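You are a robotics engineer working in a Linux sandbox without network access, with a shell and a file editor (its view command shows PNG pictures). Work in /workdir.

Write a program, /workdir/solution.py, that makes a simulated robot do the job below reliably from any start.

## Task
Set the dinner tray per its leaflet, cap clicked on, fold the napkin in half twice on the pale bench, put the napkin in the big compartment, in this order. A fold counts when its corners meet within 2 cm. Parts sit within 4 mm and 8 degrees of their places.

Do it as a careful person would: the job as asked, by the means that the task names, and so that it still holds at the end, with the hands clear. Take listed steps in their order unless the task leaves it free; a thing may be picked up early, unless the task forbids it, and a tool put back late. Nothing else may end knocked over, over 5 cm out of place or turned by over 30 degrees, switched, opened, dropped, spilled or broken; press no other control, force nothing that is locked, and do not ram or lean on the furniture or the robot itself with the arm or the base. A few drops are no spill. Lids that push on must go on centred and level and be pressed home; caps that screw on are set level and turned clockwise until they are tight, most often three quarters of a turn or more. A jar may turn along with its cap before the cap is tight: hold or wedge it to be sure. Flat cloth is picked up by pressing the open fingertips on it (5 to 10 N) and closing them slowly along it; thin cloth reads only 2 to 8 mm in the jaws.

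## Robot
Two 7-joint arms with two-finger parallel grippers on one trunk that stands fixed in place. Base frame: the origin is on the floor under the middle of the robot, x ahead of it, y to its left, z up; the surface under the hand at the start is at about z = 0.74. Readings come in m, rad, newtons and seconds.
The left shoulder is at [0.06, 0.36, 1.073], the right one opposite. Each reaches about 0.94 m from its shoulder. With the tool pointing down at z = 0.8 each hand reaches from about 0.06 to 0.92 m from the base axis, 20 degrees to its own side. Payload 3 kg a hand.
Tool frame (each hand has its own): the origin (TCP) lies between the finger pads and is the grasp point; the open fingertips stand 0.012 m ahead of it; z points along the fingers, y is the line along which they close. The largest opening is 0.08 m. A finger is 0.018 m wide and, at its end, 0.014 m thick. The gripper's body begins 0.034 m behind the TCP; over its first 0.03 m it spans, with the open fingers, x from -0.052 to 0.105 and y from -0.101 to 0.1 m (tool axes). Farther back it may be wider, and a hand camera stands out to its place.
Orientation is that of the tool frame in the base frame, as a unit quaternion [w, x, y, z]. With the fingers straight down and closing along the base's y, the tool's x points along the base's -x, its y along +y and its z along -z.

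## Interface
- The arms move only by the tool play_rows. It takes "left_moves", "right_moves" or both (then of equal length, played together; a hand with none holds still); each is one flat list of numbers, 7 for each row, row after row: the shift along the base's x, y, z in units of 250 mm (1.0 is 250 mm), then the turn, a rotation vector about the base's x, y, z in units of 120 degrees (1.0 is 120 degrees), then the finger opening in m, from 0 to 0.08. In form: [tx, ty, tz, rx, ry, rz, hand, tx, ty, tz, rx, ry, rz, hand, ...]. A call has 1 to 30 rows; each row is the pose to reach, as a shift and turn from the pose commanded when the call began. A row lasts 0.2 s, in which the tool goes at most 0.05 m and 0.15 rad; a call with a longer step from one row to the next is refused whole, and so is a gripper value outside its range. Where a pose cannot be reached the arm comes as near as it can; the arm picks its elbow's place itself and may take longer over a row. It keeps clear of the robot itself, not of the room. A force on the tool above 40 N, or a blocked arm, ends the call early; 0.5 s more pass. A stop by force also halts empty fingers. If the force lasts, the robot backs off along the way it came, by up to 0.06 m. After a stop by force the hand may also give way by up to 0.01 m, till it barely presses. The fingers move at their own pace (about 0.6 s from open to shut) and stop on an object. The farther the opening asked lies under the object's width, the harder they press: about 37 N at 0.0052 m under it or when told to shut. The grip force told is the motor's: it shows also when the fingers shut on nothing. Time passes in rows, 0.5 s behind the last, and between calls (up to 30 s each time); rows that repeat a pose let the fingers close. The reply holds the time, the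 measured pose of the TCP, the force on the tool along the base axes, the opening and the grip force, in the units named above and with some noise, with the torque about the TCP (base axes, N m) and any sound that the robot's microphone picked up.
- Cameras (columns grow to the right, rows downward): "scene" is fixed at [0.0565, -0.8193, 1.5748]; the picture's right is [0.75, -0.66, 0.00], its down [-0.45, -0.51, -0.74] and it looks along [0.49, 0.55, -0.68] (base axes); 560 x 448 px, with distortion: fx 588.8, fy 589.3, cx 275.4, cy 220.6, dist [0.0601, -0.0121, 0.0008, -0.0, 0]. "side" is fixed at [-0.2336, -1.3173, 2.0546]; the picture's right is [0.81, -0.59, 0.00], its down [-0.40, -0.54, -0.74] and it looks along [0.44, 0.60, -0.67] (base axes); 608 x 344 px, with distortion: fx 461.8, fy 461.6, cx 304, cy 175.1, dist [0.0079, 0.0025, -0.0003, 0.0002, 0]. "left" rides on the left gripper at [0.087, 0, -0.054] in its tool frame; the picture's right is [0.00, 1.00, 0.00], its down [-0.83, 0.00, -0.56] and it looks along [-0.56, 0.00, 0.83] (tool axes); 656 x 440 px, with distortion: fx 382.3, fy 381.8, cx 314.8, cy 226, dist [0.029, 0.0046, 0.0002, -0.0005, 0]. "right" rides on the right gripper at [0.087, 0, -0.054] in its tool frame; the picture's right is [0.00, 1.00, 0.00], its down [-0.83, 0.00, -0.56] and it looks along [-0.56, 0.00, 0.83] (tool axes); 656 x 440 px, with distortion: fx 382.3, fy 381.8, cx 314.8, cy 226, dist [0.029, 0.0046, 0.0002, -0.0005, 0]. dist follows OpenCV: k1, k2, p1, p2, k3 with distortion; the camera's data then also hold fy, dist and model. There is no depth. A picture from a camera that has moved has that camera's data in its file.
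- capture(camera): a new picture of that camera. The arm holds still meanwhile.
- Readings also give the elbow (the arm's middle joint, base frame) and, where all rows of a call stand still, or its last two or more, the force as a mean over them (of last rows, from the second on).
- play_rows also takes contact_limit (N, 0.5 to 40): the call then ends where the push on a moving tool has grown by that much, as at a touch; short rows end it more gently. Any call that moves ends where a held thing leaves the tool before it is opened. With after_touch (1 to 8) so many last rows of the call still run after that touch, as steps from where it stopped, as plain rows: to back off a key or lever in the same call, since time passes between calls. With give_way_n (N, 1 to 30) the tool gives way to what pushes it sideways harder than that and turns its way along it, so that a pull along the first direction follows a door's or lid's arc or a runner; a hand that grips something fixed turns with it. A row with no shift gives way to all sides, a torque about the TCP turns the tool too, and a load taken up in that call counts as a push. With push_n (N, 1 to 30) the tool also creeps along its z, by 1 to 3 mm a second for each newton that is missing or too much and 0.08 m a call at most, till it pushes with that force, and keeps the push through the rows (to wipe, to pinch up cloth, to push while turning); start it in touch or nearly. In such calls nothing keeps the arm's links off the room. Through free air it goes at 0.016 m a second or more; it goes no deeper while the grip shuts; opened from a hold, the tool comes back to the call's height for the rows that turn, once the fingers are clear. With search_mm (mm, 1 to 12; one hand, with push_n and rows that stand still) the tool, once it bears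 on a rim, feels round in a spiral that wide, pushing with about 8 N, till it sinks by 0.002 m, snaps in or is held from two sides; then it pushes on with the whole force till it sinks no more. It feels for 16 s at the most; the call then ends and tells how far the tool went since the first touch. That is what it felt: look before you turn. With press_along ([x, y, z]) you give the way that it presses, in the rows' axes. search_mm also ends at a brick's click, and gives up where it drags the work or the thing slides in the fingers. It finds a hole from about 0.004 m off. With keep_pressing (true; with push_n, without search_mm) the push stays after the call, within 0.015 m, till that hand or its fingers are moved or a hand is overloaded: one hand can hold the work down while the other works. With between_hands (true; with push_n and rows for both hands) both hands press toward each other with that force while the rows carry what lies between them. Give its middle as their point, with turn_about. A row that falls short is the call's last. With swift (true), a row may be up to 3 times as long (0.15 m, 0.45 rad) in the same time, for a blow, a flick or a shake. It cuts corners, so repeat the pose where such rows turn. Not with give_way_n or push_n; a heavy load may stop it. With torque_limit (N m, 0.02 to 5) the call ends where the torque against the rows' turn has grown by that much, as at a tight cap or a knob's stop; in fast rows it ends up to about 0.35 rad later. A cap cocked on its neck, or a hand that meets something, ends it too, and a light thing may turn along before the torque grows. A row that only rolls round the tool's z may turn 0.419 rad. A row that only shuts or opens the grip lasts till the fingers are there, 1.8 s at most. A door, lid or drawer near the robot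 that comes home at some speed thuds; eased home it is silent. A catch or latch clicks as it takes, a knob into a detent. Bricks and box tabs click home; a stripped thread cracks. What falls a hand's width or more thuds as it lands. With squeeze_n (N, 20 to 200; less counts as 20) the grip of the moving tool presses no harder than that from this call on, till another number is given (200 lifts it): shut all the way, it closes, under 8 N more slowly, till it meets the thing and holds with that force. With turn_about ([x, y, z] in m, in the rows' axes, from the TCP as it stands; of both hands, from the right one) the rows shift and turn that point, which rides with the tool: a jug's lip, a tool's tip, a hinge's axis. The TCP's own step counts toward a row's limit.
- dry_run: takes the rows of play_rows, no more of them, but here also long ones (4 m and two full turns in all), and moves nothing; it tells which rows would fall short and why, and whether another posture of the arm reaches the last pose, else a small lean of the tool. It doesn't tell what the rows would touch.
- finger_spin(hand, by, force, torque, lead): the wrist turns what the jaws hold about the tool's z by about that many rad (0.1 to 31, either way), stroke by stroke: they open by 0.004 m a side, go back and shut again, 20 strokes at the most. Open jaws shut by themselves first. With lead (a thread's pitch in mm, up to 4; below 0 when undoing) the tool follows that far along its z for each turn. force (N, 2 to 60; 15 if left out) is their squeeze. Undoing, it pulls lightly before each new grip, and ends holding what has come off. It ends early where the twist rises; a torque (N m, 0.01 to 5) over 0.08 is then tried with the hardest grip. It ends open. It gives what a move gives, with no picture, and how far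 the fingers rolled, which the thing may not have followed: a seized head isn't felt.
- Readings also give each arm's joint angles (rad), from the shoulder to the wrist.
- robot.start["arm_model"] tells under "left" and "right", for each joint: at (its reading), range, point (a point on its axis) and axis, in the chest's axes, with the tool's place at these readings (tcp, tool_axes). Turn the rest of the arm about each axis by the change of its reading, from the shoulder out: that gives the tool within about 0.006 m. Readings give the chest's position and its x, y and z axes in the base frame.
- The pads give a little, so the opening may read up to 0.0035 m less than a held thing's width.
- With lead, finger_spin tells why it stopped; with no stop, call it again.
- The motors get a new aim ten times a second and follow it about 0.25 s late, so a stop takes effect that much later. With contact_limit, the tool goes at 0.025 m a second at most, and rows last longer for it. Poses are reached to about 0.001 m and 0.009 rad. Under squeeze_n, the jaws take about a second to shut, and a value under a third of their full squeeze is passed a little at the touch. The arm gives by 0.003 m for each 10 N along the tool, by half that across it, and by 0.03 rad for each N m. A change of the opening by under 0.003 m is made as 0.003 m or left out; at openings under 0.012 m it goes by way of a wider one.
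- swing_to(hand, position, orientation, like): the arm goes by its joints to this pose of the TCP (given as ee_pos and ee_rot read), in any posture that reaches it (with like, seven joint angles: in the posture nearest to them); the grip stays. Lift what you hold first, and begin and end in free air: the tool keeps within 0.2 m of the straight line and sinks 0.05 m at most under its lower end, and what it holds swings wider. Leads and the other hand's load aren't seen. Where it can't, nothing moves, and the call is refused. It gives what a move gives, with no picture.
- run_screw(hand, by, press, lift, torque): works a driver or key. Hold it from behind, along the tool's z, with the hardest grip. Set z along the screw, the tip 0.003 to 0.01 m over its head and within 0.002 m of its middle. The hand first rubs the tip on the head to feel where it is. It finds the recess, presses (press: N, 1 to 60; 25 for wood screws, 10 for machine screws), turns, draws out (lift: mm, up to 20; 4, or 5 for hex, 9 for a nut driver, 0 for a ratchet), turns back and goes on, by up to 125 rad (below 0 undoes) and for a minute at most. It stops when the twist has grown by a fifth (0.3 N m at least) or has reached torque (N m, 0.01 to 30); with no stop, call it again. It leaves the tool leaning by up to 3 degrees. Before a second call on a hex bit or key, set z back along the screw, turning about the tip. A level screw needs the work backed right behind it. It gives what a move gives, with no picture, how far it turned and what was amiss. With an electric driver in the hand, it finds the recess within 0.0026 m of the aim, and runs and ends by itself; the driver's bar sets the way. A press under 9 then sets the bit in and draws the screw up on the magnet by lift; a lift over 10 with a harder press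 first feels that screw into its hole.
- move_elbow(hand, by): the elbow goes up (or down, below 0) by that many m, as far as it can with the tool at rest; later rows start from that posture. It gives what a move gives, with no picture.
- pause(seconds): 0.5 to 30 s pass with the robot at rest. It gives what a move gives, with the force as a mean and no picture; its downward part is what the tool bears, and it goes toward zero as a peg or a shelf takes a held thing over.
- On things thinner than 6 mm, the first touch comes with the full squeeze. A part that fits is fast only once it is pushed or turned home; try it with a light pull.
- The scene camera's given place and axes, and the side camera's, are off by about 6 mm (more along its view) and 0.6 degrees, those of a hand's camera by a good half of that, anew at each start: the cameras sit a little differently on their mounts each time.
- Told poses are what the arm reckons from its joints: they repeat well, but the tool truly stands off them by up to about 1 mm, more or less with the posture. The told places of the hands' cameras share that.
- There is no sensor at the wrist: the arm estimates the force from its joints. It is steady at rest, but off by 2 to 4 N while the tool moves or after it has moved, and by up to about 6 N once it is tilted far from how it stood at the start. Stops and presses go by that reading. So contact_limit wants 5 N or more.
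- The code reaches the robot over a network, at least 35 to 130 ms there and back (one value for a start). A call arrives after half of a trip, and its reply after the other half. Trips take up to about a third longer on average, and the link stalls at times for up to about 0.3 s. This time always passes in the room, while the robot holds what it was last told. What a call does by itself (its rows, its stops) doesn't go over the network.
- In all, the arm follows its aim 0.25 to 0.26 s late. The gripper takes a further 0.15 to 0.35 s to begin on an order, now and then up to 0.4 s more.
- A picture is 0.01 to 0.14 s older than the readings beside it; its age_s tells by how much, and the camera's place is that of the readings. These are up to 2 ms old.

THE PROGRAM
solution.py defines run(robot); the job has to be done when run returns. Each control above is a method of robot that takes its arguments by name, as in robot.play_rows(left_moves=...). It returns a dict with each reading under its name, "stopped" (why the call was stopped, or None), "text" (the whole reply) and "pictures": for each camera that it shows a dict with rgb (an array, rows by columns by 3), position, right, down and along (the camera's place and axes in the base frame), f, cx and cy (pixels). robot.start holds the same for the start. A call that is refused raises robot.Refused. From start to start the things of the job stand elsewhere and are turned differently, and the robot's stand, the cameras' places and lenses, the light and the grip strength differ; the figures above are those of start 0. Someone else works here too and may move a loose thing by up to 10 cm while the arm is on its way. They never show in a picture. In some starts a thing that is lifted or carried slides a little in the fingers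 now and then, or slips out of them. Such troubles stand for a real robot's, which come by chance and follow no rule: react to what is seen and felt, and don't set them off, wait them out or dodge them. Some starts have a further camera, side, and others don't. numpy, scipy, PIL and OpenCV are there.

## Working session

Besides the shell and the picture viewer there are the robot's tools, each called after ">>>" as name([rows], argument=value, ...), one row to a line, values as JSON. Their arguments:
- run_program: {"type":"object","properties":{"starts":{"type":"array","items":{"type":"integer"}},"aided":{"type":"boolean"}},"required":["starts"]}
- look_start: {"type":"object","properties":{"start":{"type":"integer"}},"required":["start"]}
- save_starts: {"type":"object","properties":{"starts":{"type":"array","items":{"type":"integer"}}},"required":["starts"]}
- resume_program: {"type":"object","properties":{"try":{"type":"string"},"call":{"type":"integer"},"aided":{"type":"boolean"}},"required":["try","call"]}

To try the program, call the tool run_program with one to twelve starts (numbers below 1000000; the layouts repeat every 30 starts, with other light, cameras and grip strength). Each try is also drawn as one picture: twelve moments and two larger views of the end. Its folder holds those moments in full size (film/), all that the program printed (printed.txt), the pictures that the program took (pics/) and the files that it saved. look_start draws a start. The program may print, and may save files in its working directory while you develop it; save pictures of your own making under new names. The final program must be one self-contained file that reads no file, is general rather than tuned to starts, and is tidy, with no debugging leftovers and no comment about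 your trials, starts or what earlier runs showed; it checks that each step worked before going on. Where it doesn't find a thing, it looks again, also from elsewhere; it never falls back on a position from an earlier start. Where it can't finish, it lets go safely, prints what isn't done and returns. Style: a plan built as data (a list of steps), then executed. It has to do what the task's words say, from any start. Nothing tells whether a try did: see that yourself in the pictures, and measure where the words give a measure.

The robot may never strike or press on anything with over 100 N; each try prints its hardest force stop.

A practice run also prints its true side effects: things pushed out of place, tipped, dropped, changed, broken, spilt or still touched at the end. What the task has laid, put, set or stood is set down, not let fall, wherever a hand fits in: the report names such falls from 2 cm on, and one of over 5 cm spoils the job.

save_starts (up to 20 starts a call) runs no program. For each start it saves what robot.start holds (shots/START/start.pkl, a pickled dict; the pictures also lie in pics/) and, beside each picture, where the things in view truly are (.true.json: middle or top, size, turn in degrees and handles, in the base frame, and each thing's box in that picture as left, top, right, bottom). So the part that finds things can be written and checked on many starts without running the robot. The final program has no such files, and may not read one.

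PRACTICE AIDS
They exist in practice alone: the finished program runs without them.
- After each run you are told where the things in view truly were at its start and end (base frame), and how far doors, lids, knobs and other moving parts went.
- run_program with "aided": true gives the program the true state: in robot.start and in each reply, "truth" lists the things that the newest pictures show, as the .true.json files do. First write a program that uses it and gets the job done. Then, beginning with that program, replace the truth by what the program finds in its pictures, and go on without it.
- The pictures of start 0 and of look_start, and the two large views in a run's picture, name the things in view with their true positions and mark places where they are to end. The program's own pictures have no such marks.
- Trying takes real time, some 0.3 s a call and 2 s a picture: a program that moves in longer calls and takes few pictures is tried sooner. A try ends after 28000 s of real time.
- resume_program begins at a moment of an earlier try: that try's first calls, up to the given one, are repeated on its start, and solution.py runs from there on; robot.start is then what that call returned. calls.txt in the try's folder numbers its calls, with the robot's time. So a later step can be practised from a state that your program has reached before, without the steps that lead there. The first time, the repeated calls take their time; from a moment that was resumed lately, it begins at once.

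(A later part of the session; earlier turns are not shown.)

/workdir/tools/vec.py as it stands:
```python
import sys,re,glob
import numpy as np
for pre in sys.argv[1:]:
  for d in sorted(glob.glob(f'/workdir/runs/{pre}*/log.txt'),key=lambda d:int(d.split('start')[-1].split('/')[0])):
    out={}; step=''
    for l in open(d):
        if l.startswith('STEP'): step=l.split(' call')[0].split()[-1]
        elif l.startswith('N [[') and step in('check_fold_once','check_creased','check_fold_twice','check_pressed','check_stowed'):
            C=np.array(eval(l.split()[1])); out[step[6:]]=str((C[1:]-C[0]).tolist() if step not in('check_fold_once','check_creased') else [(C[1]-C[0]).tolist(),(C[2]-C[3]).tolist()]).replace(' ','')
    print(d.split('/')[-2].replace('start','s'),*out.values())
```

```bash
cd /workdir; cat src/a_base.py src/b_arms.py src/f_job.py
```

```text
"""Sets the dinner tray, folds the napkin twice and lays it in the big compartment."""
import contextlib
import copy
import functools
import math
from collections import Counter, namedtuple

import cv2
import numpy as np
from scipy import ndimage
from scipy.optimize import least_squares
from scipy.spatial.transform import Rotation

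HANDS = ("left", "right")
UP = np.array([0.0, 0.0, 1.0])
BENCH = 0.74                # height of the bench top
TIP = 0.012                 # the fingertips stand this far ahead of the TCP
WIDE = 0.08                 # the largest opening
ROW_TIME = 0.2
CAMERA = np.array([0.087, 0.0, -0.054])     # a hand's camera and its line of sight, in tool axes
SIGHT = np.array([-0.5626, 0.0, 0.8267])
FINGERS_DOWN = Rotation.from_quat([0.0, 1.0, 0.0, 0.0])


class Failed(Exception):
    """Something that could not be done."""


# ---------------------------------------------------------------- geometry (m and degrees)

def norm(v):
    return np.linalg.norm(v, axis=-1)


def unit(v):
    v = np.asarray(v, float)
    return v / np.maximum(norm(v), 1e-12)[..., None]


def heading(angle):
    return np.stack([np.cos(np.radians(angle)), np.sin(np.radians(angle))], -1)


def bearing(v):
    return math.degrees(math.atan2(v[1], v[0]))


def left_of(v):
    v = np.asarray(v, float)
    return np.stack([-v[..., 1], v[..., 0]], -1)


def wrap(angle, period=360.0):
    return (angle + period / 2) % period - period / 2


def at(xy, z):
    xy = np.asarray(xy, float)[..., :2]
    return np.concatenate([xy, np.broadcast_to(z, xy.shape[:-1])[..., None]], -1)


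def placed(local, pose):
    """Plane points given in the frame of a pose (x, y, yaw), in the base frame."""
    local, ahead = np.asarray(local, float), heading(pose[2])
    return np.asarray(pose[:2]) + local[..., :1] * ahead + local[..., 1:2] * left_of(ahead)


def seen_from(points, pose):
    """The inverse of placed."""
    offset, ahead = np.asarray(points, float)[..., :2] - pose[:2], heading(pose[2])
    return np.stack([offset @ ahead, offset @ left_of(ahead)], -1)


def down(yaw=0.0, pitch=0.0):
    """Fingers down. At yaw 0 the camera is on the robot's side; pitch leans the fingertips toward it."""
    return Rotation.from_euler("yz", [pitch, yaw], degrees=True) * FINGERS_DOWN


def tips_at(point, rotation, opening=None):
    """The waypoint that brings the fingertips to a point."""
    return np.asarray(point, float) - rotation.apply([0, 0, TIP]), rotation, opening


def looking_at(xy, height, yaw=0.0, pitch=34.0, opening=WIDE):
    """The waypoint from which a hand's camera, this high over the bench, has a spot in its middle."""
    rotation = down(yaw, pitch)
    sight = rotation.apply(SIGHT)
    return at(xy, BENCH) + sight * height / sight[2] - rotation.apply(CAMERA), rotation, opening


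# ---------------------------------------------------------------- arms

SHOULDER = {"left": np.array([0.06, 0.36]), "right": np.array([0.06, -0.36])}
WRIST_MIDDLE = {"left": -45.0, "right": 45.0}   # the middle of the yaw's range, from the arm's bearing
WRIST_SWING = 150.0
SAFE_HEIGHT = 0.89                              # the TCP passes over all that lies on the bench


def free_yaw(hand, xy, yaw):
    """The yaw as the wrist counts it at this spot, and how far it lies from the end of its range."""
    middle = bearing(xy[:2] - SHOULDER[hand]) + WRIST_MIDDLE[hand]
    return middle + wrap(yaw - middle), WRIST_SWING - abs(wrap(yaw - middle))


class Arms:
    """Moves the hands through waypoints (position, rotation, opening); None keeps the last value."""

    def __init__(self, robot):
        self.robot = robot
        self.state = robot.start
        self.snaps = 0          # how often the microphone has heard something click home
        self.grip = {hand: min(WIDE, robot.start[hand + "_opening"]) for hand in HANDS}

    def pos(self, hand):
        return np.array(self.state[hand + "_ee_pos"], float)

    def rot(self, hand):
        w, x, y, z = self.state[hand + "_ee_rot"]
        return Rotation.from_quat([x, y, z, w])

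    def tips(self, hand):
        return self.pos(hand) + self.rot(hand).apply([0, 0, TIP])

    def yaw(self, hand):
        return free_yaw(hand, self.pos(hand), bearing(self.rot(hand).apply([0, 1, 0])) - 90)[0]

    def opening(self, hand):
        return self.state[hand + "_opening"]

    def holds(self, hand):
        return self.opening(hand) > self.grip[hand] + 0.001 and self.state[hand + "_grasp_force"] > 1

    def call(self, name, **arguments):
        reply = getattr(self.robot, name)(**arguments)
        if "left_ee_pos" in reply:
            self.state = reply
        self.snaps += "snap" in reply["text"].partition("heard")[2]
        return reply

    def _rows(self, paths, speed, turn_speed):
        """Cuts the legs between waypoints into rows, the same number for both hands."""
        last = {hand: (self.pos(hand), self.rot(hand), self.grip[hand]) for hand in paths}
        rows = {hand: [] for hand in paths}
        for leg in zip(*paths.values()):
            goals, count = {}, 1
            for hand, waypoint in zip(paths, leg):
                given = tuple(waypoint) + (None,) * (3 - len(waypoint))
                p, r, g = (old if new is None else new for old, new in zip(last[hand], given))
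                goals[hand] = (np.asarray(p, float), r, g)
                count = max(count, math.ceil(norm(p - last[hand][0]) / (speed * ROW_TIME)),
                            math.ceil((r * last[hand][1].inv()).magnitude() / (turn_speed * ROW_TIME)))
            for hand, (p, r, g) in goals.items():
                p0, r0, _ = last[hand]
                turn = (r * r0.inv()).as_rotvec()
                rows[hand] += [(p0 + (p - p0) * k / count, Rotation.from_rotvec(turn * k / count) * r0, g)
                               for k in range(1, count + 1)]
            last = goals
        return rows

    def _moves(self, rows):
        moves = {}
        for hand, own in rows.items():
            p0, r0 = self.pos(hand), self.rot(hand)
            moves[hand + "_moves"] = [float(v) for p, r, g in own for v in (
                *((p - p0) / 0.25), *((r * r0.inv()).as_rotvec() / math.radians(120)), np.clip(g, 0, WIDE))]
        return moves

    def follow(self, paths, speed=0.2, turn_speed=0.7, **options):
        """Plays {hand: waypoints}; gives why it was stopped, or None."""
        rows = self._rows(paths, speed, turn_speed)
        total = len(next(iter(rows.values())))
        size = math.ceil(total / math.ceil(total / 30))
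        for first in range(0, total, size):
            part = {hand: own[first:first + size] for hand, own in rows.items()}
            reply = self.call("play_rows", **self._moves(part), **options)
            self.grip.update({hand: own[-1][2] for hand, own in part.items()})
            if reply["stopped"]:
                return reply["stopped"]
            for hand, own in part.items():
                p, r, _ = own[-1]
                if "push_n" not in options and (norm(self.pos(hand) - p) > 0.015
                                                or (self.rot(hand) * r.inv()).magnitude() > 0.08):
                    return f"the {hand} arm fell short"
        return None

    def move(self, hand, *waypoints, **options):
        return self.follow({hand: list(waypoints)}, **options)

    def go(self, *poses, **options):
        """Plays a list of {hand: waypoint}, which has to run through."""
        stopped = self.follow({hand: [pose[hand] for pose in poses] for hand in poses[0]}, **options)
        if stopped:
            raise Failed(stopped)

    def rise(self, hand, by, opening=None):
        return self.move(hand, (self.pos(hand) + by * UP, None, opening), speed=0.12)

    def straighten(self, hand, slack=0.7):
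        """Brings the elbow back over the line from shoulder to hand, if it has wandered off."""
        joints = self.state[hand + "_joint angles"]
        toward = math.radians(bearing(self.pos(hand)[:2] - SHOULDER[hand]))
        if max(abs(joints[2]), abs(joints[4])) > slack:
            self.go({hand: (at(self.pos(hand), max(self.pos(hand)[2], SAFE_HEIGHT + 0.06)),)})
            roll = toward - math.radians(self.yaw(hand))
            side = 1 if hand == "right" else -1
            with contextlib.suppress(self.robot.Refused):
                self.call("swing_to", hand=hand, position=self.state[hand + "_ee_pos"],
                          orientation=self.state[hand + "_ee_rot"],
                          like=[side * toward, joints[1], 0.0, joints[3], 0.0, joints[5], side * roll])

    def swivel(self, hand, to):
        """Swings the elbow about the line from shoulder to wrist, till the upper arm's roll is at least this."""
        joints = np.array(self.state[hand + "_joint angles"])
        if joints[2] < to - 0.1:
            with contextlib.suppress(self.robot.Refused):
                self.call("swing_to", hand=hand, position=self.state[hand + "_ee_pos"],
                          orientation=self.state[hand + "_ee_rot"],
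                          like=list(joints + (to - joints[2]) * np.array([-1, 0, 1, 0, -0.6, 0, 0.4])))

    def travel(self, **goals):
        """Takes empty hands up, over and down to their waypoints, turning each wrist the way it can."""
        legs = [{}, {}, {}, {}]
        for hand, (position, rotation, opening) in goals.items():
            self.straighten(hand)
            here = self.pos(hand)
            first, last = (at(p, max(p[2], SAFE_HEIGHT)) for p in (here, position))
            turn = free_yaw(hand, position, bearing(rotation.apply([0, 1, 0])) - 90)[0] - self.yaw(hand)
            halfway = Rotation.from_euler("z", -turn / 2, degrees=True) * rotation
            for leg, waypoint in zip(legs, [(first,), ((first + last) / 2, halfway, opening), (last, rotation),
                                            (position,)]):
                leg[hand] = waypoint
        self.go(*legs, speed=0.24)


# ---------------------------------------------------------------- what is known of the scene

class Job:
    def __init__(self, robot):
        self.arms = Arms(robot)
        self.mount = {hand: np.zeros(6) for hand in HANDS}
        self.cast = {}
        self.done = set()       # the results that have been checked and still hold
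        self.tried = Counter()  # how often each result has been tried for
        self.edge = None        # x of the bench's front edge
        self.leaflet = self.tray = self.prep = None         # poses (x, y, yaw)
        self.loose = {part: [] for part in PARTS}           # poses (middle, tilt, yaw) of parts yet to be set
        self.offsets = {}       # for each filled seat, how far its part stands off it
        self.in_vain = []       # poses at which a closer look showed nothing
        self.lost_at = None     # where the right hand was when a step last failed
        self.napkin = None      # where the napkin was last seen or laid
        self.cloth = None       # how it lay at the last check

    def look(self, hand, waypoint=None):
        if waypoint is not None:
            self.arms.travel(**{hand: waypoint})
        picture = self.arms.call("capture", camera=hand)["pictures"][hand]
        if hand not in self.cast:
            self.cast[hand] = View(picture).colour_cast()
        return View(picture, self.mount[hand], self.cast[hand], self.arms.opening(hand))

    def seat_pose(self, seat):
        """The pose of the part that sits, or is to sit, in a seat."""
        xy = placed(np.add(seat.spot, self.offsets.get(seat, self.offsets.get(seat.under, 0))), self.tray)
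        if seat.part is STICK:
            return np.r_[xy, seat.foot + STICK.radius, 90, self.tray[2] + 90]
        return np.r_[xy, seat.foot + seat.part.height / 2, 0, 0]

    def floor(self, xy, margin=0.0):
        """The height of the bench and the trays at these points, with all that is raised widened by a margin."""
        z = np.full(xy.shape[:-1], BENCH)
        for pose, relief in ((self.prep, PREP_RELIEF), (self.tray, TRAY_RELIEF)):
            local = seen_from(xy, pose)
            for middle, size, height, raised in relief:
                z[np.all(np.abs(local - middle) < np.divide(size, 2) + raised * margin, -1)] = height
        return z

    def heights(self, xy, margin, without=None):
        """The same with the leaflet and the parts, but for the one at the pose given."""
        behind, aside = np.moveaxis(seen_from(xy, self.leaflet), -1, 0)
        facing = np.abs(aside + LEAFLET_WIDTH / 2) < LEAFLET_WIDTH / 2 + margin
        z = np.maximum(self.floor(xy, margin), BENCH + facing * np.minimum((behind + margin) * LEAFLET_RISE, LEAFLET_HEIGHT))
        things = [(part, pose) for part, poses in self.loose.items() for pose in poses if pose is not without]
        for part, pose in things + [(seat.part, self.seat_pose(seat)) for seat in self.offsets]:
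            upright, lying = np.abs(heading(pose[3]))
            along, across = np.abs(np.moveaxis(seen_from(xy, pose[[0, 1, 4]]), -1, 0))
            near = np.hypot(np.maximum(along - lying * part.height / 2, 0), across) < part.radius + margin
            z = np.maximum(z, near * (pose[2] + upright * part.height / 2 + lying * part.radius))
        return z

    def lowest(self, xy, yaw, underside, margin, without=None):
        """The lowest TCP height at which an upright hand, with these points as its underside, touches nothing."""
        return np.max(self.heights(placed(underside, (xy[0], xy[1], yaw)), margin, without) - underside[:, 2])


def hand_underside(opening):
    """Points of the fingers, knuckles, body and camera of an upright hand at yaw 0, from its TCP."""
    boxes = ((-0.010, 0.010, opening / 2 + 0.015, -TIP), (-0.014, 0.014, opening / 2 + 0.024, 0.012),
             (-0.032, 0.032, 0.101, 0.034), (-0.107, 0.0, 0.024, 0.034))
    faces = [np.meshgrid(np.linspace(near, far, math.ceil((far - near) / 0.007) + 1),
                         np.linspace(-half, half, math.ceil(half / 0.0035) + 1), z) for near, far, half, z in boxes]
    return np.concatenate([np.stack(face, -1).reshape(-1, 3) for face in faces])


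def park(arms, hand):
    if norm(arms.pos(hand) - PARKED[hand][0]) > 0.1:
        arms.travel(**{hand: PARKED[hand]})


def let_go(job):
    """Sets down whatever the hands hold, and takes them up."""
    arms = job.arms
    job.lost_at = arms.pos("right")[:2]
    for hand in HANDS:
        if arms.holds(hand):
            arms.move(hand, (at(arms.pos(hand), BENCH + TIP + 0.004),), speed=0.025, contact_limit=6)
            arms.move(hand, (None, None, min(WIDE, arms.opening(hand) + 0.012)))
    for hand in HANDS:
        if arms.pos(hand)[2] < SAFE_HEIGHT - 0.01:
            outward = unit(arms.pos(hand)[:2] - SHOULDER[hand])
            arms.rise(hand, 0.04)
            arms.move(hand, (at(arms.pos(hand)[:2] + 0.01 * outward, SAFE_HEIGHT),))
    for hand in HANDS + HANDS[:1]:      # one arm may be in the other's way
        with contextlib.suppress(Failed):
            park(arms, hand)


# ---------------------------------------------------------------- the first look round

AHEAD_OF_RIGHT = ((0.56, -0.50), (0.60, -0.25), (0.60, -0.68), (0.52, 0.0))
PARKED = {"left": (np.array([0.45, 0.45, 1.08]), down(0), WIDE), "right": (np.array([0.50, -0.54, 1.07]), down(0), WIDE)}


def look_down_on(job, xy, height=0.30, pitch=15.0, turn=0.0):
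    """A picture of a spot by the right hand's camera, from as near as that hand gets."""
    away = np.asarray(xy[:2]) - SHOULDER["right"]
    spot = SHOULDER["right"] + unit(away) * np.clip(norm(away), 0.38, 0.66)
    return job.look("right", looking_at(spot, height, np.clip(bearing(away) - 15, 0, 30) + turn, pitch))


def search_tray(job, spots, colour, size, height, pitch):
    """Looks at spot after spot till a tray shows whole; gives its rough pose and the picture."""
    for spot in spots:
        for _ in range(2):
            view = look_down_on(job, spot, height, pitch)
            pose, whole = find_box(view, colour(view), size, TRAY_TOP, spot)
            if whole:
                return pose, view
            if pose is None:
                break
            spot = pose[:2] + np.clip(2 * (pose[:2] - spot), -0.04, 0.04)
    raise Failed("a tray is nowhere to be seen")


def find_dinner_tray(job):
    rough, view = search_tray(job, AHEAD_OF_RIGHT, tray_colour, TRAY_SIZE, 0.45, 34)
    job.tray = fit_tray([view], rough, job.mount["right"], 0)[0]
    return view


def survey(job):
    """Finds the trays, the bench's edge and the leaflet, and how the right camera sits on its mount."""
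    job.arms.travel(left=PARKED["left"])
    views = [find_dinner_tray(job)]
    for yaw, z in ((-60, 0.94), (30, 0.94), (120, 0.94), (120, 0.86), (30, 0.86), (-60, 0.86)):
        job.arms.go({"right": (at(placed((-0.03, 0), job.tray), z), down(yaw))})
        views.append(job.look("right"))
    tray, mount, traced = fit_tray(views, job.tray, np.zeros(6), 1)
    if traced < 0.55:
        raise Failed("the dinner tray did not keep still")
    job.tray, job.mount["right"] = tray, mount
    job.leaflet = job.edge = None
    for y in (-0.2, -0.3, -0.1):
        if job.leaflet is None:
            job.leaflet = find_leaflet(job.look("right", looking_at((0.72, y), 0.40, 0, 8)))
        if job.edge is None:
            job.edge = find_bench_edge(job.look("right", looking_at((0.44, y), 0.30, 0, 34)), y)
    if job.leaflet is None or job.edge is None:
        raise Failed("the leaflet or the bench's edge is not to be seen")
    rough, view = search_tray(job, ((0.47, 0.08), (0.50, -0.12), (0.58, 0.1)), prep_colour, PREP_SIZE, 0.36, 15)
    job.prep = fit_prep_tray(view, rough)
    note_parts(job, view)
    job.done.add(SURVEYED)
```

```bash
cd /workdir; python3 tools/sum.py 115; python3 tools/ly.py 115; python3 tools/vec.py 115
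```

```text
115_s122 !fill_seat:the tea cup lid does not go into its seat; !fill_seat:stopped in row 12 (right hand): the held thing left the tool; sp 0.9/.84; sm 0.99/.93; HANG; sm 1.0/.95; F1 11,10; F2 28; pr 28; END 23
115_s123 sp 0.95/.89; sm 0.99/.94; F1 12,5; F2 14; pr 12; END 13
115_s124 sp 0.95/.90; sm 1.0/.94; F1 13,6; F2 22; pr 21; END 21
115_s125 !fill_seat:the tea cup does not go into its seat; !fill_seat:stopped in row 6 (right hand): the held thing left the tool;; sp 0.94/.88; sm 1.0/.94; F1 10,8; F2 19; pr 18; END 15
115_s126 sp 0.96/.90; sm 1.0/.94; F1 9,7; F2 17; pr 16; END 15
115_s127 !fill_seat:stopped in row 8 (right hand): the held thing left the tool;; !fill_seat:the fingers met something beside the chopstick; !fill_seat:the fingers met something beside the chopstick; !fill_seat:the fingers met something beside the chopstick; !fill_seat:the fingers met something beside the chopstick; !fill_seat:the fingers met something beside the chopstick; !check_seat:lay the second chopstick in the slot; spread the napkin on 
115_s129 sp 0.95/.88; sm 1.0/.94; F1 12,7; F2 17; pr 14; END 13
115_s132 sp 0.94/.89; sm 0.99/.94; F1 15,10; F2 37; pr 38; pr 38; !check_pressed:press the fold flat; put the napkin in the big compartme
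115_s134 !fill_seat:stopped in row 1 (right hand): the held thing left the tool;; !fill_seat:the chopstick does not show from close by; !fill_seat:the chopstick does not show from close by; !fill_seat:the chopstick is nowhere to be seen; !check_seat:lay the first chopstick in the slot; spread the napkin on t
115_s137 sp 0.9/.84; sm 0.99/.94; F1 17,12; F2 28; pr 27; END 21
115_s139 !<lambda>:a tray is nowhere to be seen; !fill_seat:the tea cup lid does not go into its seat; !fill_seat:the vinegar flask does not show from close by; !fill_seat:the flask cap does not show from close by; !fill_seat:the flask cap does not show from close by; sp 0.92/.86; sm 0.96/.90; HANG; sm 1.0/.95; sm 1.0/.94; HANG; sm 1.0/.95; F1 13,7; F2 19; pr 18; END 13
115_s140 !fill_seat:stopped in row 6 (right hand): the held thing left the tool;; !fill_seat:the vinegar flask does not go into its seat; sp 0.92/.86; sm 0.98/.91; HANG; sm 1.0/.95; F1 10,6; F2 19; pr 18; END 14
_s122 1 yaw 0.2 c3-h0 [ 4 16] h1-h0 [-67 -4] c3-h2 [ 1 17] c0 swerve 25 free-c0 [2 2] err [2 2] h3-h2 [-41 30] h3-c0 [ 58 -13] c3-h3 [-36 28] c3-c0 [15 17]
_s123 1 yaw 0.0 c3-h0 [ 8 13] h1-h0 [-67 -6] c3-h2 [ 2 17] c0 swerve 15 free-c0 [-7 3] err [-1 5] h3-h2 [-51 17] h3-c0 [ 46 -16] c3-h3 [-38 13] c3-c0 [ 1 -3]
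_s124 1 yaw 0.4 c3-h0 [ 7 13] h1-h0 [-66 -6] c3-h2 [0 6] c0 swerve 25 free-c0 [ 0 -4] err [ 6 -1] h3-h2 [-45 26] h3-c0 [ 49 -16] c3-h3 [-38 25] c3-c0 [6 9]
_s125 1 yaw -0.2 c3-h0 [ 7 12] h1-h0 [-66 -6] c3-h2 [ 2 16] c0 swerve 26 free-c0 [-5 0] err [2 6] h3-h2 [-46 26] h3-c0 [ 47 -18] c3-h3 [-35 23] c3-c0 [5 9]
_s126 1 yaw 0.2 c3-h0 [ 7 13] h1-h0 [-67 -4] c3-h2 [ 2 13] c0 swerve 23 free-c0 [1 2] err [4 2] h3-h2 [-45 27] h3-c0 [ 50 -13] c3-h3 [-38 20] c3-c0 [4 7]
_s129 1 yaw 0.4 c3-h0 [ 8 13] h1-h0 [-68 -8] c3-h2 [1 3] c0 swerve 12 free-c0 [-9 3] err [-4 6] h3-h2 [-49 10] h3-c0 [ 48 -20] c3-h3 [-36 18] c3-c0 [ 0 -8]
_s132 1 yaw 0.2 c3-h0 [ 6 15] h1-h0 [-65 -4] c3-h2 [ 1 16] c0 swerve 25 free-c0 [1 0] err [3 0] h3-h2 [-40 32] h3-c0 [ 53 -12] c3-h3 [-22 32] c3-c0 [21 21]
_s137 1 yaw -0.2 c3-h0 [ 6 13] h1-h0 [-68 -5] c3-h2 [ 0 14] c0 swerve 25 free-c0 [ 1 -2] err [5 1] h3-h2 [-40 29] h3-c0 [ 52 -15] c3-h3 [-44 25] c3-c0 [ 7 13]
_s139 1 yaw -0.4 c3-h0 [ 6 13] h1-h0 [-67 -2] c3-h2 [ 1 13] c0 swerve 20 free-c0 [1 2] err [9 3] h3-h2 [-46 26] h3-c0 [ 48 -12] c3-h3 [-34 17] c3-c0 [2 7]
_s140 1 yaw -0.4 c3-h0 [ 6 12] h1-h0 [-68 -8] c3-h2 [ 1 16] c0 swerve 16 free-c0 [ 3 -2] err [2 1] h3-h2 [-42 19] h3-c0 [ 54 -16] c3-h3 [-34 13] c3-c0 [12 9]
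115_s122 [[6,-9,-2],[6,-8,-1]] [[6,-9,-1],[16,9,7],[15,17,2]] [[6,-9,-1],[16,10,6],[16,17,2]] [[4,-7,-1],[14,12,7],[14,14,1]]
115_s123 [[4,-11,-2],[2,-5,-1]] [[3,-10,-2],[5,-5,10],[1,-3,10]] [[4,-9,-2],[5,-4,7],[1,-2,7]] [[3,-8,-1],[7,-8,8],[0,-7,7]]
115_s124 [[2,-12,-3],[3,-5,-1]] [[3,-10,-4],[13,6,8],[6,9,-4]] [[3,-9,-1],[12,8,7],[6,11,-1]] [[4,-8,-2],[10,10,6],[4,11,-2]]
115_s125 [[5,-8,-2],[4,-7,-1]] [[4,-8,0],[8,3,10],[5,9,9]] [[4,-8,0],[8,3,7],[5,9,6]] [[5,-5,0],[9,8,3],[4,10,3]]
115_s126 [[5,-8,-1],[4,-6,-1]] [[4,-9,-1],[7,3,5],[4,7,5]] [[4,-9,-1],[7,3,3],[4,7,2]] [[5,-6,-1],[8,6,3],[3,8,3]]
115_s127
115_s129 [[4,-9,-7],[2,-7,-1]] [[4,-9,-4],[3,-12,11],[0,-8,0]] [[4,-9,-4],[3,-11,8],[0,-6,0]] [[6,-3,-3],[2,-10,7],[-1,-7,0]]
115_s132 [[9,-12,0],[4,-9,-1]] [[3,-11,0],[24,15,4],[21,21,4]] [[3,-10,0],[24,17,4],[22,22,5]]
115_s134
115_s137 [[8,-15,-4],[7,-10,-1]] [[4,-15,0],[13,6,4],[7,13,4]] [[5,-14,0],[13,6,3],[7,13,4]] [[5,-10,0],[14,7,2],[6,11,3]]
115_s139 [[5,-12,-1],[5,-5,-2]] [[6,-9,-1],[6,5,7],[2,7,8]] [[5,-10,-1],[5,4,7],[1,6,6]] [[7,-6,-1],[2,3,5],[-1,1,6]]
115_s140 [[4,-9,0],[3,-5,-1]] [[5,-8,0],[14,5,9],[12,9,5]] [[5,-8,0],[12,5,8],[11,9,4]] [[5,-6,0],[11,5,5],[9,7,2]]
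```

```bash
cd /workdir; cat dev/harness.py dev/t2.py dev/t3.py | head -150; ls runs/115_start127 | head -30
```

```text
# ================= dev harness
import sys,pickle,time,os,traceback
sys.path.insert(0,'/workdir/dev')
from dbg import Spy, quiet, start_no
REC=[]; SPY=[None]
def truth(name):
    return [t for t in SPY[0].truth or [] if t['name']==name]
_look=Job.look
def _rec_look(self,hand,waypoint=None,tag=None):
    v=_look(self,hand,waypoint); r=SPY[0]; f=sys._getframe(1)
    tag=tag or f.f_code.co_name
    pic=dict(r.pic['pictures'][hand]); pic['rgb']=cv2.imencode('.png',np.asarray(pic['rgb']))[1]
    REC.append((tag,hand,pic,r.pic.get('truth'),dict({k:v for k,v in r.last.items() if k.startswith(('left','right'))},call=r.n,mount=self.mount[hand],cast=self.cast[hand])))
    print('LOOK',len(REC)-1,tag,hand)
    v.truth=r.pic.get('truth'); v.index=len(REC)-1
    return v
Job.look=_rec_look
def harness(body):
    def run(robot):
        quiet(); SPY[0]=Spy(robot)
        try: body(SPY[0])
        except Exception: print(traceback.format_exc())
        finally: pickle.dump(REC,open('rec.pkl','wb'))
    return run
def preset(n):
    """marks the first n seats as done after the survey"""
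    s0=globals()['survey']
    def s(job):
        job.tray=None
        s0(job)
        for st in PLAN[1:1+n]: job.offsets[st.result]=np.zeros(2); job.done.add(st.result); job.loose[st.result.part]=[]
    globals()['survey']=s
def note_truth(tag,part,pose,score=None):
    ts=[t for t in SPY[0].truth or [] if part.name in t['name'] and (part is not CUP or 'lid' not in t['name'])]
    if not ts: print('T',tag,part.name,pose,score); return
    t=min(ts,key=lambda t:norm(pose[:3]-t['centre'])); print('T',tag,part.name,'err',((pose[:3]-t['centre'])*1000).round(1),'tilt',round(pose[3],1),t['tilt'],'yaw',round(pose[4]),score and round(score,2))
def spy(name,after):
    f=globals()[name]
    def g(*a,**k):
        r=f(*a,**k); after(r,*a,**k); return r
    globals()[name]=g
spy('measure',lambda r,job,part,*a: note_truth('measure',part,r) if r is not None else print('T measure none',part.name))
spy('find_lying',lambda r,*a: print('T   lying',[(p.round(3),round(float(s),2)) for p,s in r]))
spy('find_part',lambda r,view,part,m,tilt: sys._getframe(2).f_code.co_name!='parts_in' and print('T   close',tilt,[(round(p[3]),round(float(s),2)) for p,s in r[:3]]))
spy('parts_in',lambda r,job,view,part,tilt: print('T found',part.name,tilt,[round(float(s),2) for _,s in r]) if tilt and part is not STICK or not r or r[-1][1]<.6 else 0)
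spy('survey',lambda r,job: print('T survey',job.tray,job.prep,job.leaflet,job.edge,job.mount['right']))
def nap():
    t=[t for t in SPY[0].truth or [] if t['name']=='napkin']
    return (np.array(t[0]['own_corners']),t[0]) if t else (None,None)
def nap_line():
    C,t=nap()
    if C is None: return 'no truth'
    d=lambda i,j: round(1000*norm(C[i]-C[j]))
    return f"{(C*1000).round().astype(int).tolist()} open {t['lies_open']} d01 {d(0,1)} d23 {d(2,3)} d03 {d(0,3)} d12 {d(1,2)} d02 {d(0,2)} d13 {d(1,3)}".replace(', ',',')
_ci=Cloth.__init__
def _cloth(self,*a,**k):
    _ci(self,*a,**k)
    print('C',sys._getframe(2).f_code.co_name,self.whole,f'{self.area/NAPKIN**2:.3f}',(self.corners*1000).round().astype(int).tolist(),[round(1000*v) for v in self.sides]); print('N',nap_line())
Cloth.__init__=_cloth
spy('pinch',lambda r,arms,grips,*a,**k: print('P',[(h,arms.opening(h),arms.state[h+'_grasp_force']) for h in grips]))
spy('left_sees',lambda r,*a: print('C left sees',r))
_attempt=attempt
def attempt(job,action,step):
    print('STEP',step.what,action.__name__,'call',SPY[0].n); ok=_attempt(job,action,step)
    if action is check_seat: print('T offsets',{s.part.name:(o*1000).round(1).tolist() for s,o in job.offsets.items()},job.tray)
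    return ok
run=harness(run)
# tracing of cloth moves and state dumps; use after dev/t2.py
STATES={}
_attempt2=attempt
def attempt(job,action,step):
    ok=_attempt2(job,action,step)
    STATES[SPY[0].n]=pickle.dumps({k:(v if k!='cloth' or v is None else dict(vars(v),points=v.points[::7],view=getattr(v.view,'index',None))) for k,v in vars(job).items() if k in('mount','cast','edge','leaflet','tray','prep','napkin','cloth','deep_bite')}|{'done':[s.what for s in PLAN if s.result in job.done]})
    pickle.dump(STATES,open('states.pkl','wb')); return ok
def restore(run,call,undo=()):
    S=pickle.load(open(f'/workdir/runs/{run}/states.pkl','rb')); d=pickle.loads(S[max(k for k in S if k<=call)]); i0=Job.__init__
    def init(self,robot):
        i0(self,robot)
        for k,v in d.items():
            if k=='cloth' and v is not None: c=Cloth.__new__(Cloth); vars(c).update(v); v=c; c.view=old_view(run,c.view) if vars(c).get('view') is not None else None
            if k=='done': v={s.result for s in PLAN if s.what in v and s.result not in undo}
            setattr(self,k,v)
        for st in PLAN[1:8]: self.offsets[st.result]=np.zeros(2)
        for h in HANDS:
            if self.arms.opening(h)<0.013: self.arms.grip[h]=0.0
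        JOB[0]=self
    Job.__init__=init
JOB=[None]
_ji=Job.__init__
def _jinit(self,robot): _ji(self,robot); JOB[0]=self
Job.__init__=_jinit
def snap(tag,*cams):
    for c in cams:
        if c in HANDS: JOB[0].look(c,tag=tag)
        else:
            r=JOB[0].arms.call('capture',camera=c); pic=dict(r['pictures'][c]); pic['rgb']=cv2.imencode('.png',np.asarray(pic['rgb']))[1]
            REC.append((tag,c,pic,r.get('truth'),{}))
    A=JOB[0].arms
    print('N',tag,nap_line(),'tips',[(A.tips(h)*1000).round().astype(int).tolist() for h in HANDS])
def trace(fn,first,cams):
    """plays the go() calls of function fn pose by pose from its first-th go on, with pictures"""
    g0=Arms.go; count=[0,0]
    def go(self,*poses,**k):
        if sys._getframe(1).f_code.co_name!=fn: return g0(self,*poses,**k)
        count[0]+=1
        if count[0]<first: return g0(self,*poses,**k)
        for p in poses:
            g0(self,p,**k); count[1]+=1; snap(f'{fn}{count[1]}',*cams)
    Arms.go=go
def stop_after(result):
    del PLAN[[s.result for s in PLAN].index(result)+1:]
def variant(options):
    k=int(open('/workdir/variant').read()); open('/workdir/variant','w').write(str(k+1)); print('V',k,options[k%len(options)]); return options[k%len(options)]
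def true_corners(job):
    C,_=nap(); job.cloth.corners=C[:,:2].copy()
def before(name,f):
    """runs f(job) before the step function name"""
    for i,s in enumerate(PLAN):
        if s.act.__name__==name:
            def g(job,r,a=s.act): f(job); a(job,r)
            g.__name__=name; PLAN[i]=s._replace(act=g)
def old_view(run,i):
    x=pickle.load(open(f'/workdir/runs/{run}/rec.pkl','rb'))[i]
    return View(dict(x[2],rgb=cv2.imdecode(x[2]['rgb'],1)),x[4]['mount'],x[4]['cast'],x[4][x[1]+'_opening'])
calls.txt
film
film.png
log.txt
pics
printed.txt
rec.pkl
solution.py
states.pkl
```

```bash
cd /workdir; cat src/d_things.py src/e_parts.py
```

```text
# ---------------------------------------------------------------- the bench, the leaflet and the trays

LEAFLET_WIDTH, LEAFLET_HEIGHT, LEAFLET_RISE = 0.42, 0.265, 1.96     # it leans back: rise per m behind its foot
TRAY_SIZE, TRAY_TOP, TRAY_FLOOR = np.array([0.338, 0.248]), 0.757, 0.745
PREP_SIZE, PREP_TOP, PREP_FLOOR = np.array([0.240, 0.250]), 0.756, 0.744
CUP_WELL, DISH_WELL, FLASK_WELL = (-0.093, 0.075), (-0.093, 0.0), (-0.093, -0.075)     # in the tray's frame
COMPARTMENT, COMPARTMENT_SIZE = (0.055, 0.0), (0.215, 0.235)
SLOT, SLOT_SIZE, SLOT_RIBS = (-0.1485, 0.0), (0.028, 0.235), 0.7535

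# Each tray's relief as middle, size, height, and whether it is raised (1) or sunk (-1).
TRAY_RELIEF = (((0, 0), TRAY_SIZE, TRAY_TOP, 1), (COMPARTMENT, COMPARTMENT_SIZE, TRAY_FLOOR, -1),
               (SLOT, SLOT_SIZE, SLOT_RIBS, -1))
PREP_RELIEF = (((0, 0), PREP_SIZE, PREP_TOP, 1), ((0, 0), PREP_SIZE - 0.012, PREP_FLOOR, -1),
               ((-0.077, 0.06), (0.054, 0.008), PREP_TOP, 1), ((-0.077, -0.06), (0.054, 0.008), PREP_TOP, 1))

TRAY_RIM = outline_of(rectangle(*TRAY_SIZE), TRAY_TOP)
TRAY_LINES = joined(TRAY_RIM, outline_of(rectangle(*COMPARTMENT_SIZE) + COMPARTMENT, TRAY_TOP),
                    outline_of(rectangle(*SLOT_SIZE) + SLOT, TRAY_TOP),
                    *(moved(circle(radius, TRAY_TOP), (*well, 0))
                      for well, radius in ((CUP_WELL, 0.027), (DISH_WELL, 0.027), (FLASK_WELL, 0.021))))
PREP_RIM = outline_of(rectangle(*PREP_SIZE), PREP_TOP - 0.003, inset=0.016)


def bench_colour(view):
    return ramp(-norm(np.dstack([view.red, view.blue]) - BENCH_TINT), -0.11, -0.06) * ramp(view.light, -0.9, -0.6)


def tray_colour(view):
    return ramp(view.red + view.blue, -0.05, 0.2)


def prep_colour(view):
    return ramp(view.blue - view.red, -0.30, -0.14) * (view.light > -2.2)


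def find_bench_edge(view, y):
    """The x of the bench's front edge near this y; None if it isn't in the picture."""
    xs = np.arange(0.15, 0.5, 0.001)
    grid = np.stack(np.meshgrid(xs, y + np.linspace(-0.06, 0.06, 25), indexing="ij"), -1)
    shown = view.shows(view.project(at(grid, BENCH))).all(1)
    pale = view.from_above(ramp(view.light, -1.2, -0.3), grid, BENCH).mean(1)
    step = (pale[8:] - pale[:-8]) * shown[8:] * shown[:-8]
    return xs[np.argmax(ndimage.uniform_filter1d(step, 7)) + 4] if step.max() > 0.35 else None


def find_leaflet(view):
    """The left end of the leaflet's foot and the way it faces, as a pose; None if it isn't in the picture."""
    offsets = np.stack(np.meshgrid(np.arange(-0.1, 0.2, 0.002), np.arange(-0.2, 0.4, 0.004), indexing="ij"), -1)
    pale, red, best = bench_colour(view), ramp(view.red, 0.3, 0.5), (15, None)
    for yaw in range(-24, 25):
        grid = placed(offsets, (0.7, -0.25, yaw))
        bare = view.from_above(pale, grid, BENCH)
        covered = view.from_above(1 - pale, grid, BENCH)
        white = view.from_above((1 - pale) * (1 - red), grid, BENCH)
        step = bare[:-12] * bare[6:-6] * white[9:-3] * covered[12:]
        row = np.argmax(step.sum(1))
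        if step[row].sum() > best[0]:
            run = patches(ndimage.binary_closing(step[row] > 0.25, np.ones(9)), 1)[0]
            best = step[row].sum(), np.r_[grid[row + 7][run][-1], yaw]
    return best[1]


def find_box(view, colour, size, z, near):
    """The rough pose of the largest patch of this colour that may be a tray, and whether it has its full size."""
    grid = grid_round(near, 0.36, 0.003)
    mask = ndimage.binary_opening(view.from_above(colour, grid, z) > 0.5, iterations=3)
    for patch in patches(mask, 0.25 * np.prod(size) / 0.003 ** 2):
        centre, _, angle = cv2.minAreaRect(grid[patch].astype(np.float32))
        pose = np.r_[centre, wrap(angle, 90)]
        excess = np.ptp(seen_from(grid[patch], pose), axis=0) - size
        if np.all(excess < 0.03):
            return pose, np.all(excess > -0.016)
    return None, False


def fit_tray(views, pose, mount, unsure):
    """The dinner tray's pose, and the camera's mount if that is unsure (1) rather than known (0)."""
    spread = np.r_[0.01, 0.01, 3, np.r_[[0.004] * 3, [0.007] * 3] * max(unsure, 1e-3)]
    best = start = np.r_[pose, mount]
    for outline, reaches in ((TRAY_RIM, (16, 6) if unsure else (8,)), (TRAY_LINES, (3, 2))):
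        best, held = fit_outline(lambda p: [(view.remounted(p[3:]), *moved(outline, p)) for view in views],
                                 start, spread, reaches, tray_colour, guess=best)
    return best[:3], best[3:], held


def fit_prep_tray(view, pose):
    return fit_outline(lambda p: [(view, *moved(PREP_RIM, p))], pose, (0.01, 0.01, 3), (12, 5), prep_colour)[0]


# ---------------------------------------------------------------- the parts

def green(view):
    return ramp(-view.red, -0.03, 0.08) * ramp(-view.blue, 0.03, 0.12)


def blue(view):
    return ramp(view.blue, -0.06, 0.04)


def scarlet(view):
    return ramp(view.red, 0.55, 1.05)


def cream(view):
    tint = ramp(-view.blue, 0.03, 0.08) * ramp(view.red, -0.04, 0.01) * ramp(-view.red, -0.4, -0.25)
    return tint * ramp(view.light, -1.2, -0.8)


def walnut(view):
    return ramp(view.red, 0.12, 0.2) * ramp(-view.red, -0.55, -0.42) * ramp(-view.light, 0.3, 0.55)


# Every part is a solid of revolution; rings are (radius, height over the foot). cones: pairs of rings that
# span its outline; marks: rings that show from above; paint: points that have its colour; grip: the TCP's
# height over what it stands on; width: what the jaws then read; opening: to come down round it;
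# rounded: the cones' rings make no sharp edges.
Part = namedtuple("Part", "name colour cones marks paint radius height grip width opening rounded", defaults=(False,))
CUP = Part("tea cup", green, (((0.025, 0.002), (0.028, 0.072)),), ((0.026, 0.072),),
           ((0.027, 0.071),), 0.028, 0.072, 0.055, 0.0546, 0.080)
DISH = Part("dipping dish", blue, (((0.024, 0.001), (0.029, 0.027)),), ((0.0265, 0.027),),
            ((0.0278, 0.027),), 0.029, 0.027, 0.0265, 0.0557, 0.078)
LID = Part("tea cup lid", green, (((0.0288, 0.009), (0.0288, 0.0105)),), ((0.007, 0.029),),
           ((0.019, 0.012),), 0.029, 0.029, 0.030, 0.0147, 0.040)
FLASK = Part("vinegar flask", cream, (((0.019, 0.001), (0.019, 0.050)), ((0.011, 0.060), (0.011, 0.070))),
             ((0.0077, 0.070), (0.011, 0.070)), ((0.014, 0.006), (0.015, 0.025), (0.015, 0.045), (0.009, 0.066)),
             0.019, 0.070, 0.043, 0.0378, 0.062, True)
CAP = Part("flask cap", scarlet, (((0.0145, 0.001), (0.0144, 0.017)),), (),
           ((0.009, 0.010),), 0.015, 0.020, 0.015, 0.0288, 0.052)
STICK = Part("chopstick", walnut, (((0.0042, 0.0), (0.0032, 0.21)),), (),
             tuple((0.0, height) for height in np.linspace(0.004, 0.204, 20)), 0.0035, 0.21, 0.0135, 0.0058, 0.022)
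PARTS = (CUP, DISH, LID, FLASK, CAP, STICK)


def tipped(tilt, yaw):
    """Turns a part so that its top leans by tilt toward the bearing yaw."""
    return Rotation.from_euler("yz", [tilt, yaw], degrees=True).as_matrix()


def part_outline(part, middles, turn, eye, count=24):
    """Points and tangents of a part's outline, stroke by stroke, at each middle; hidden points get no tangent."""
    centre = part.height / 2 * UP
    eyes = (eye - middles) @ turn + centre
    over, strokes = eyes[:, 2:], []
    outward, round_it = circle(1.0, 0.0, count)
    share = np.linspace(0.1, 0.9, count)[:, None]
    rings = [(ring, over > ring[1]) for ring in part.marks]
    for cone in part.cones:
        (low_radius, low), (high_radius, high) = cone
        girth = low_radius + (high_radius - low_radius) * (over - low) / (high - low)
        facing = eyes @ outward.T > girth
        if not part.rounded:
            rings += [(cone[0], facing | (over < low)), (cone[1], facing | (over > high))]
        slant = girth / np.maximum(norm(eyes[:, :2]), 1e-6)[:, None]
        for sign in (-1, 1):
            angle = np.degrees(np.arctan2(eyes[:, 1:2], eyes[:, :1]) + sign * np.arccos(np.clip(slant, -1, 1)))
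            first, last = (at(radius * heading(angle), height) for radius, height in cone)
            showing = (np.abs(slant) < 0.9) & (np.arange(count) % math.ceil(0.04 / (high - low)) == 0)
            strokes.append((first + share * (last - first), unit(last - first) * showing[..., None]))
    strokes += [(radius * outward + height * UP, round_it * showing[..., None]) for (radius, height), showing in rings]
    points, tangents = (np.stack(np.broadcast_arrays(*column), 1) for column in zip(*strokes))
    return (points - centre) @ turn.T + middles[:, None, None], tangents @ turn.T


def likeness(view, part, colour, middles, turn):
    """How well the picture shows the part at each of these middles, from 0 to 1."""
    paint = np.concatenate([circle(*ring, 20 // len(part.paint))[0] for ring in part.paint])
    pixels = view.project(middles[:, None] + (paint - part.height / 2 * UP) @ turn.T)
    shown = view.shows(pixels)
    score = np.sum(view.sample(colour, pixels) * shown, 1) / np.maximum(np.sum(shown, 1), 15)
    likely = score > max(0.25, (0.75 if part in (FLASK, STICK) else 0.5) * score.max(initial=0))
    if likely.any():
        score[likely] = ramp(score[likely], 0, 1 if part in (FLASK, STICK) else 0.6) \
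            * view.traced(*part_outline(part, middles[likely], turn, view.origin))
    return score * likely


def fit_stick(view, pose):
    """Refines a lying chopstick's pose by the ridge of its colour."""
    along, step, frame = np.arange(-0.15, 0.15, 0.001), 0.0005, pose[[0, 1, 4]]
    grid = placed(np.stack(np.meshgrid(along, np.arange(-50, 51) * step, indexing="ij"), -1), frame)
    colour = view.from_above(ramp(-view.blue, 0, 0.3) * ramp(-view.light, 0.15, 0.4), grid, pose[2] + STICK.radius)
    aside = np.abs(np.arange(-14, 15)) * step
    core, flanks = aside < 0.003, aside > 0.0045
    ridge = cv2.filter2D(colour, -1, (core / core.sum() - flanks / flanks.sum())[None])
    lines = np.stack(np.meshgrid(np.arange(-14, 15) * step, np.arange(-0.07, 0.071, 0.004)), -1).reshape(-1, 2)
    strengths = ridge[np.arange(len(along)), 50 + np.rint((lines[:, :1] + lines[:, 1:] * along) / step).astype(int)]
    best = np.argmax(np.tanh(2 * strengths[:, 45:-45]).sum(1))
    (offset, slope), strength = lines[best], strengths[best]
    gain = np.cumsum(ramp(strength / max(np.percentile(strength, 60), 0.1), 0.2, 0.6) - 0.5)
    first, last = max(((k, k + length) for length in range(206, 221) for k in range(len(gain) - length)),
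                      key=lambda ends: gain[ends[1]] - gain[ends[0]])
    middle = (along[first + 1] + along[last]) / 2
    return np.r_[placed((middle, offset + slope * middle), frame), pose[2], 90, pose[4] + math.degrees(slope)]


def fit_part(view, part, pose, shift=0.003, lift=0.0004, lean=1.0):
    """Refines a part's pose (its middle, tilt and yaw), and gives its likeness there."""
    def turned(p):
        return tipped(*pose[3:]) @ Rotation.from_rotvec([p[3], p[4], 0], degrees=True).as_matrix()

    def model(p):
        return [(view, *(column.reshape(-1, 3) for column in part_outline(part, p[None, :3], turned(p), view.origin)))]

    if part is STICK:
        pose = fit_stick(view, pose)
    else:
        best, _ = fit_outline(model, np.r_[pose[:3], 0, 0], (shift, shift, lift, lean, lean), (3, 2, 2))
        axis = turned(best)[:, 2]
        pose = np.r_[best[:3], math.degrees(math.acos(np.clip(axis[2], -1, 1))), bearing(axis)]
    return pose, likeness(view, part, part.colour(view), pose[None, :3], tipped(*pose[3:]))[0]


def apart(part, pose, other):
    """How far two poses of a part lie from each other; along a chopstick it counts for little."""
    if part is STICK:
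        return norm(seen_from(pose, other[[0, 1, 4]]) * (0.05, 1))
    return norm(pose[:3] - other[:3])


def find_part(view, part, middles, tilt):
    """Poses of a part near these middles, tilted any way by so much, with their likeness; the best comes first."""
    colour, rough, fits = part.colour(view), [], []
    pixels = view.project(middles)
    middles = middles[view.shows(pixels) & ((view.sample(colour, pixels) > 0.3) | (part is not STICK))]
    for yaw in np.arange(0, 180, 1.5) if part is STICK else range(0, 360, 30) if tilt else (0,):
        score = likeness(view, part, colour, middles, tipped(tilt, yaw))
        rough += [(score[k], np.r_[middles[k], tilt, yaw]) for k in np.argsort(-score)[:40]]
    rough.sort(key=lambda entry: -entry[0])
    for score, pose in rough:
        if score > max(0.2, 0.6 * rough[0][0]) and len(fits) < 5 \
                and all(apart(part, pose, other) > 0.006 for other, _ in fits):
            fits.append(fit_part(view, part, pose, *((0.003, 0.003, 6.0) if tilt else ())))
    return sorted(fits, key=lambda fit: -fit[1])


def find_lying(view, part, middles):
    """The same for a cup or flask on its side, by the shape of its colour over a grid of middles."""
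    lit = ramp(view.blue, -0.2, -0.15) * ramp(view.light, -0.45, -0.25) if part is FLASK else 1
    seen = view.from_above(part.colour(view) * lit, middles, middles[..., 2])
    offsets = grid_round((0, 0), 0.054, middles[1, 0, 0] - middles[0, 0, 0])
    radii, heights = np.reshape(part.cones, (-1, 2)).T
    fits = []
    for yaw in range(0, 360, 5):
        along, across = np.moveaxis(seen_from(offsets, (0, 0, yaw)), -1, 0)
        out = np.maximum(abs(across) - np.interp(along + part.height / 2, heights, radii), abs(along) - part.height / 2)
        core, rim, halo = out < -0.004, np.abs(out + 0.002) <= 0.002, np.abs(out - 0.003) < 0.003
        score = cv2.filter2D(seen, -1, 0.6 * core / core.sum() + 0.4 * rim / rim.sum() - 0.6 * halo / halo.sum())
        fits.append((np.r_[middles.reshape(-1, 3)[score.argmax()], 90, yaw], score.max()))
    return [fit for fit in sorted(fits, key=lambda fit: -fit[1])[:1] if fit[1] > 0.63]
```

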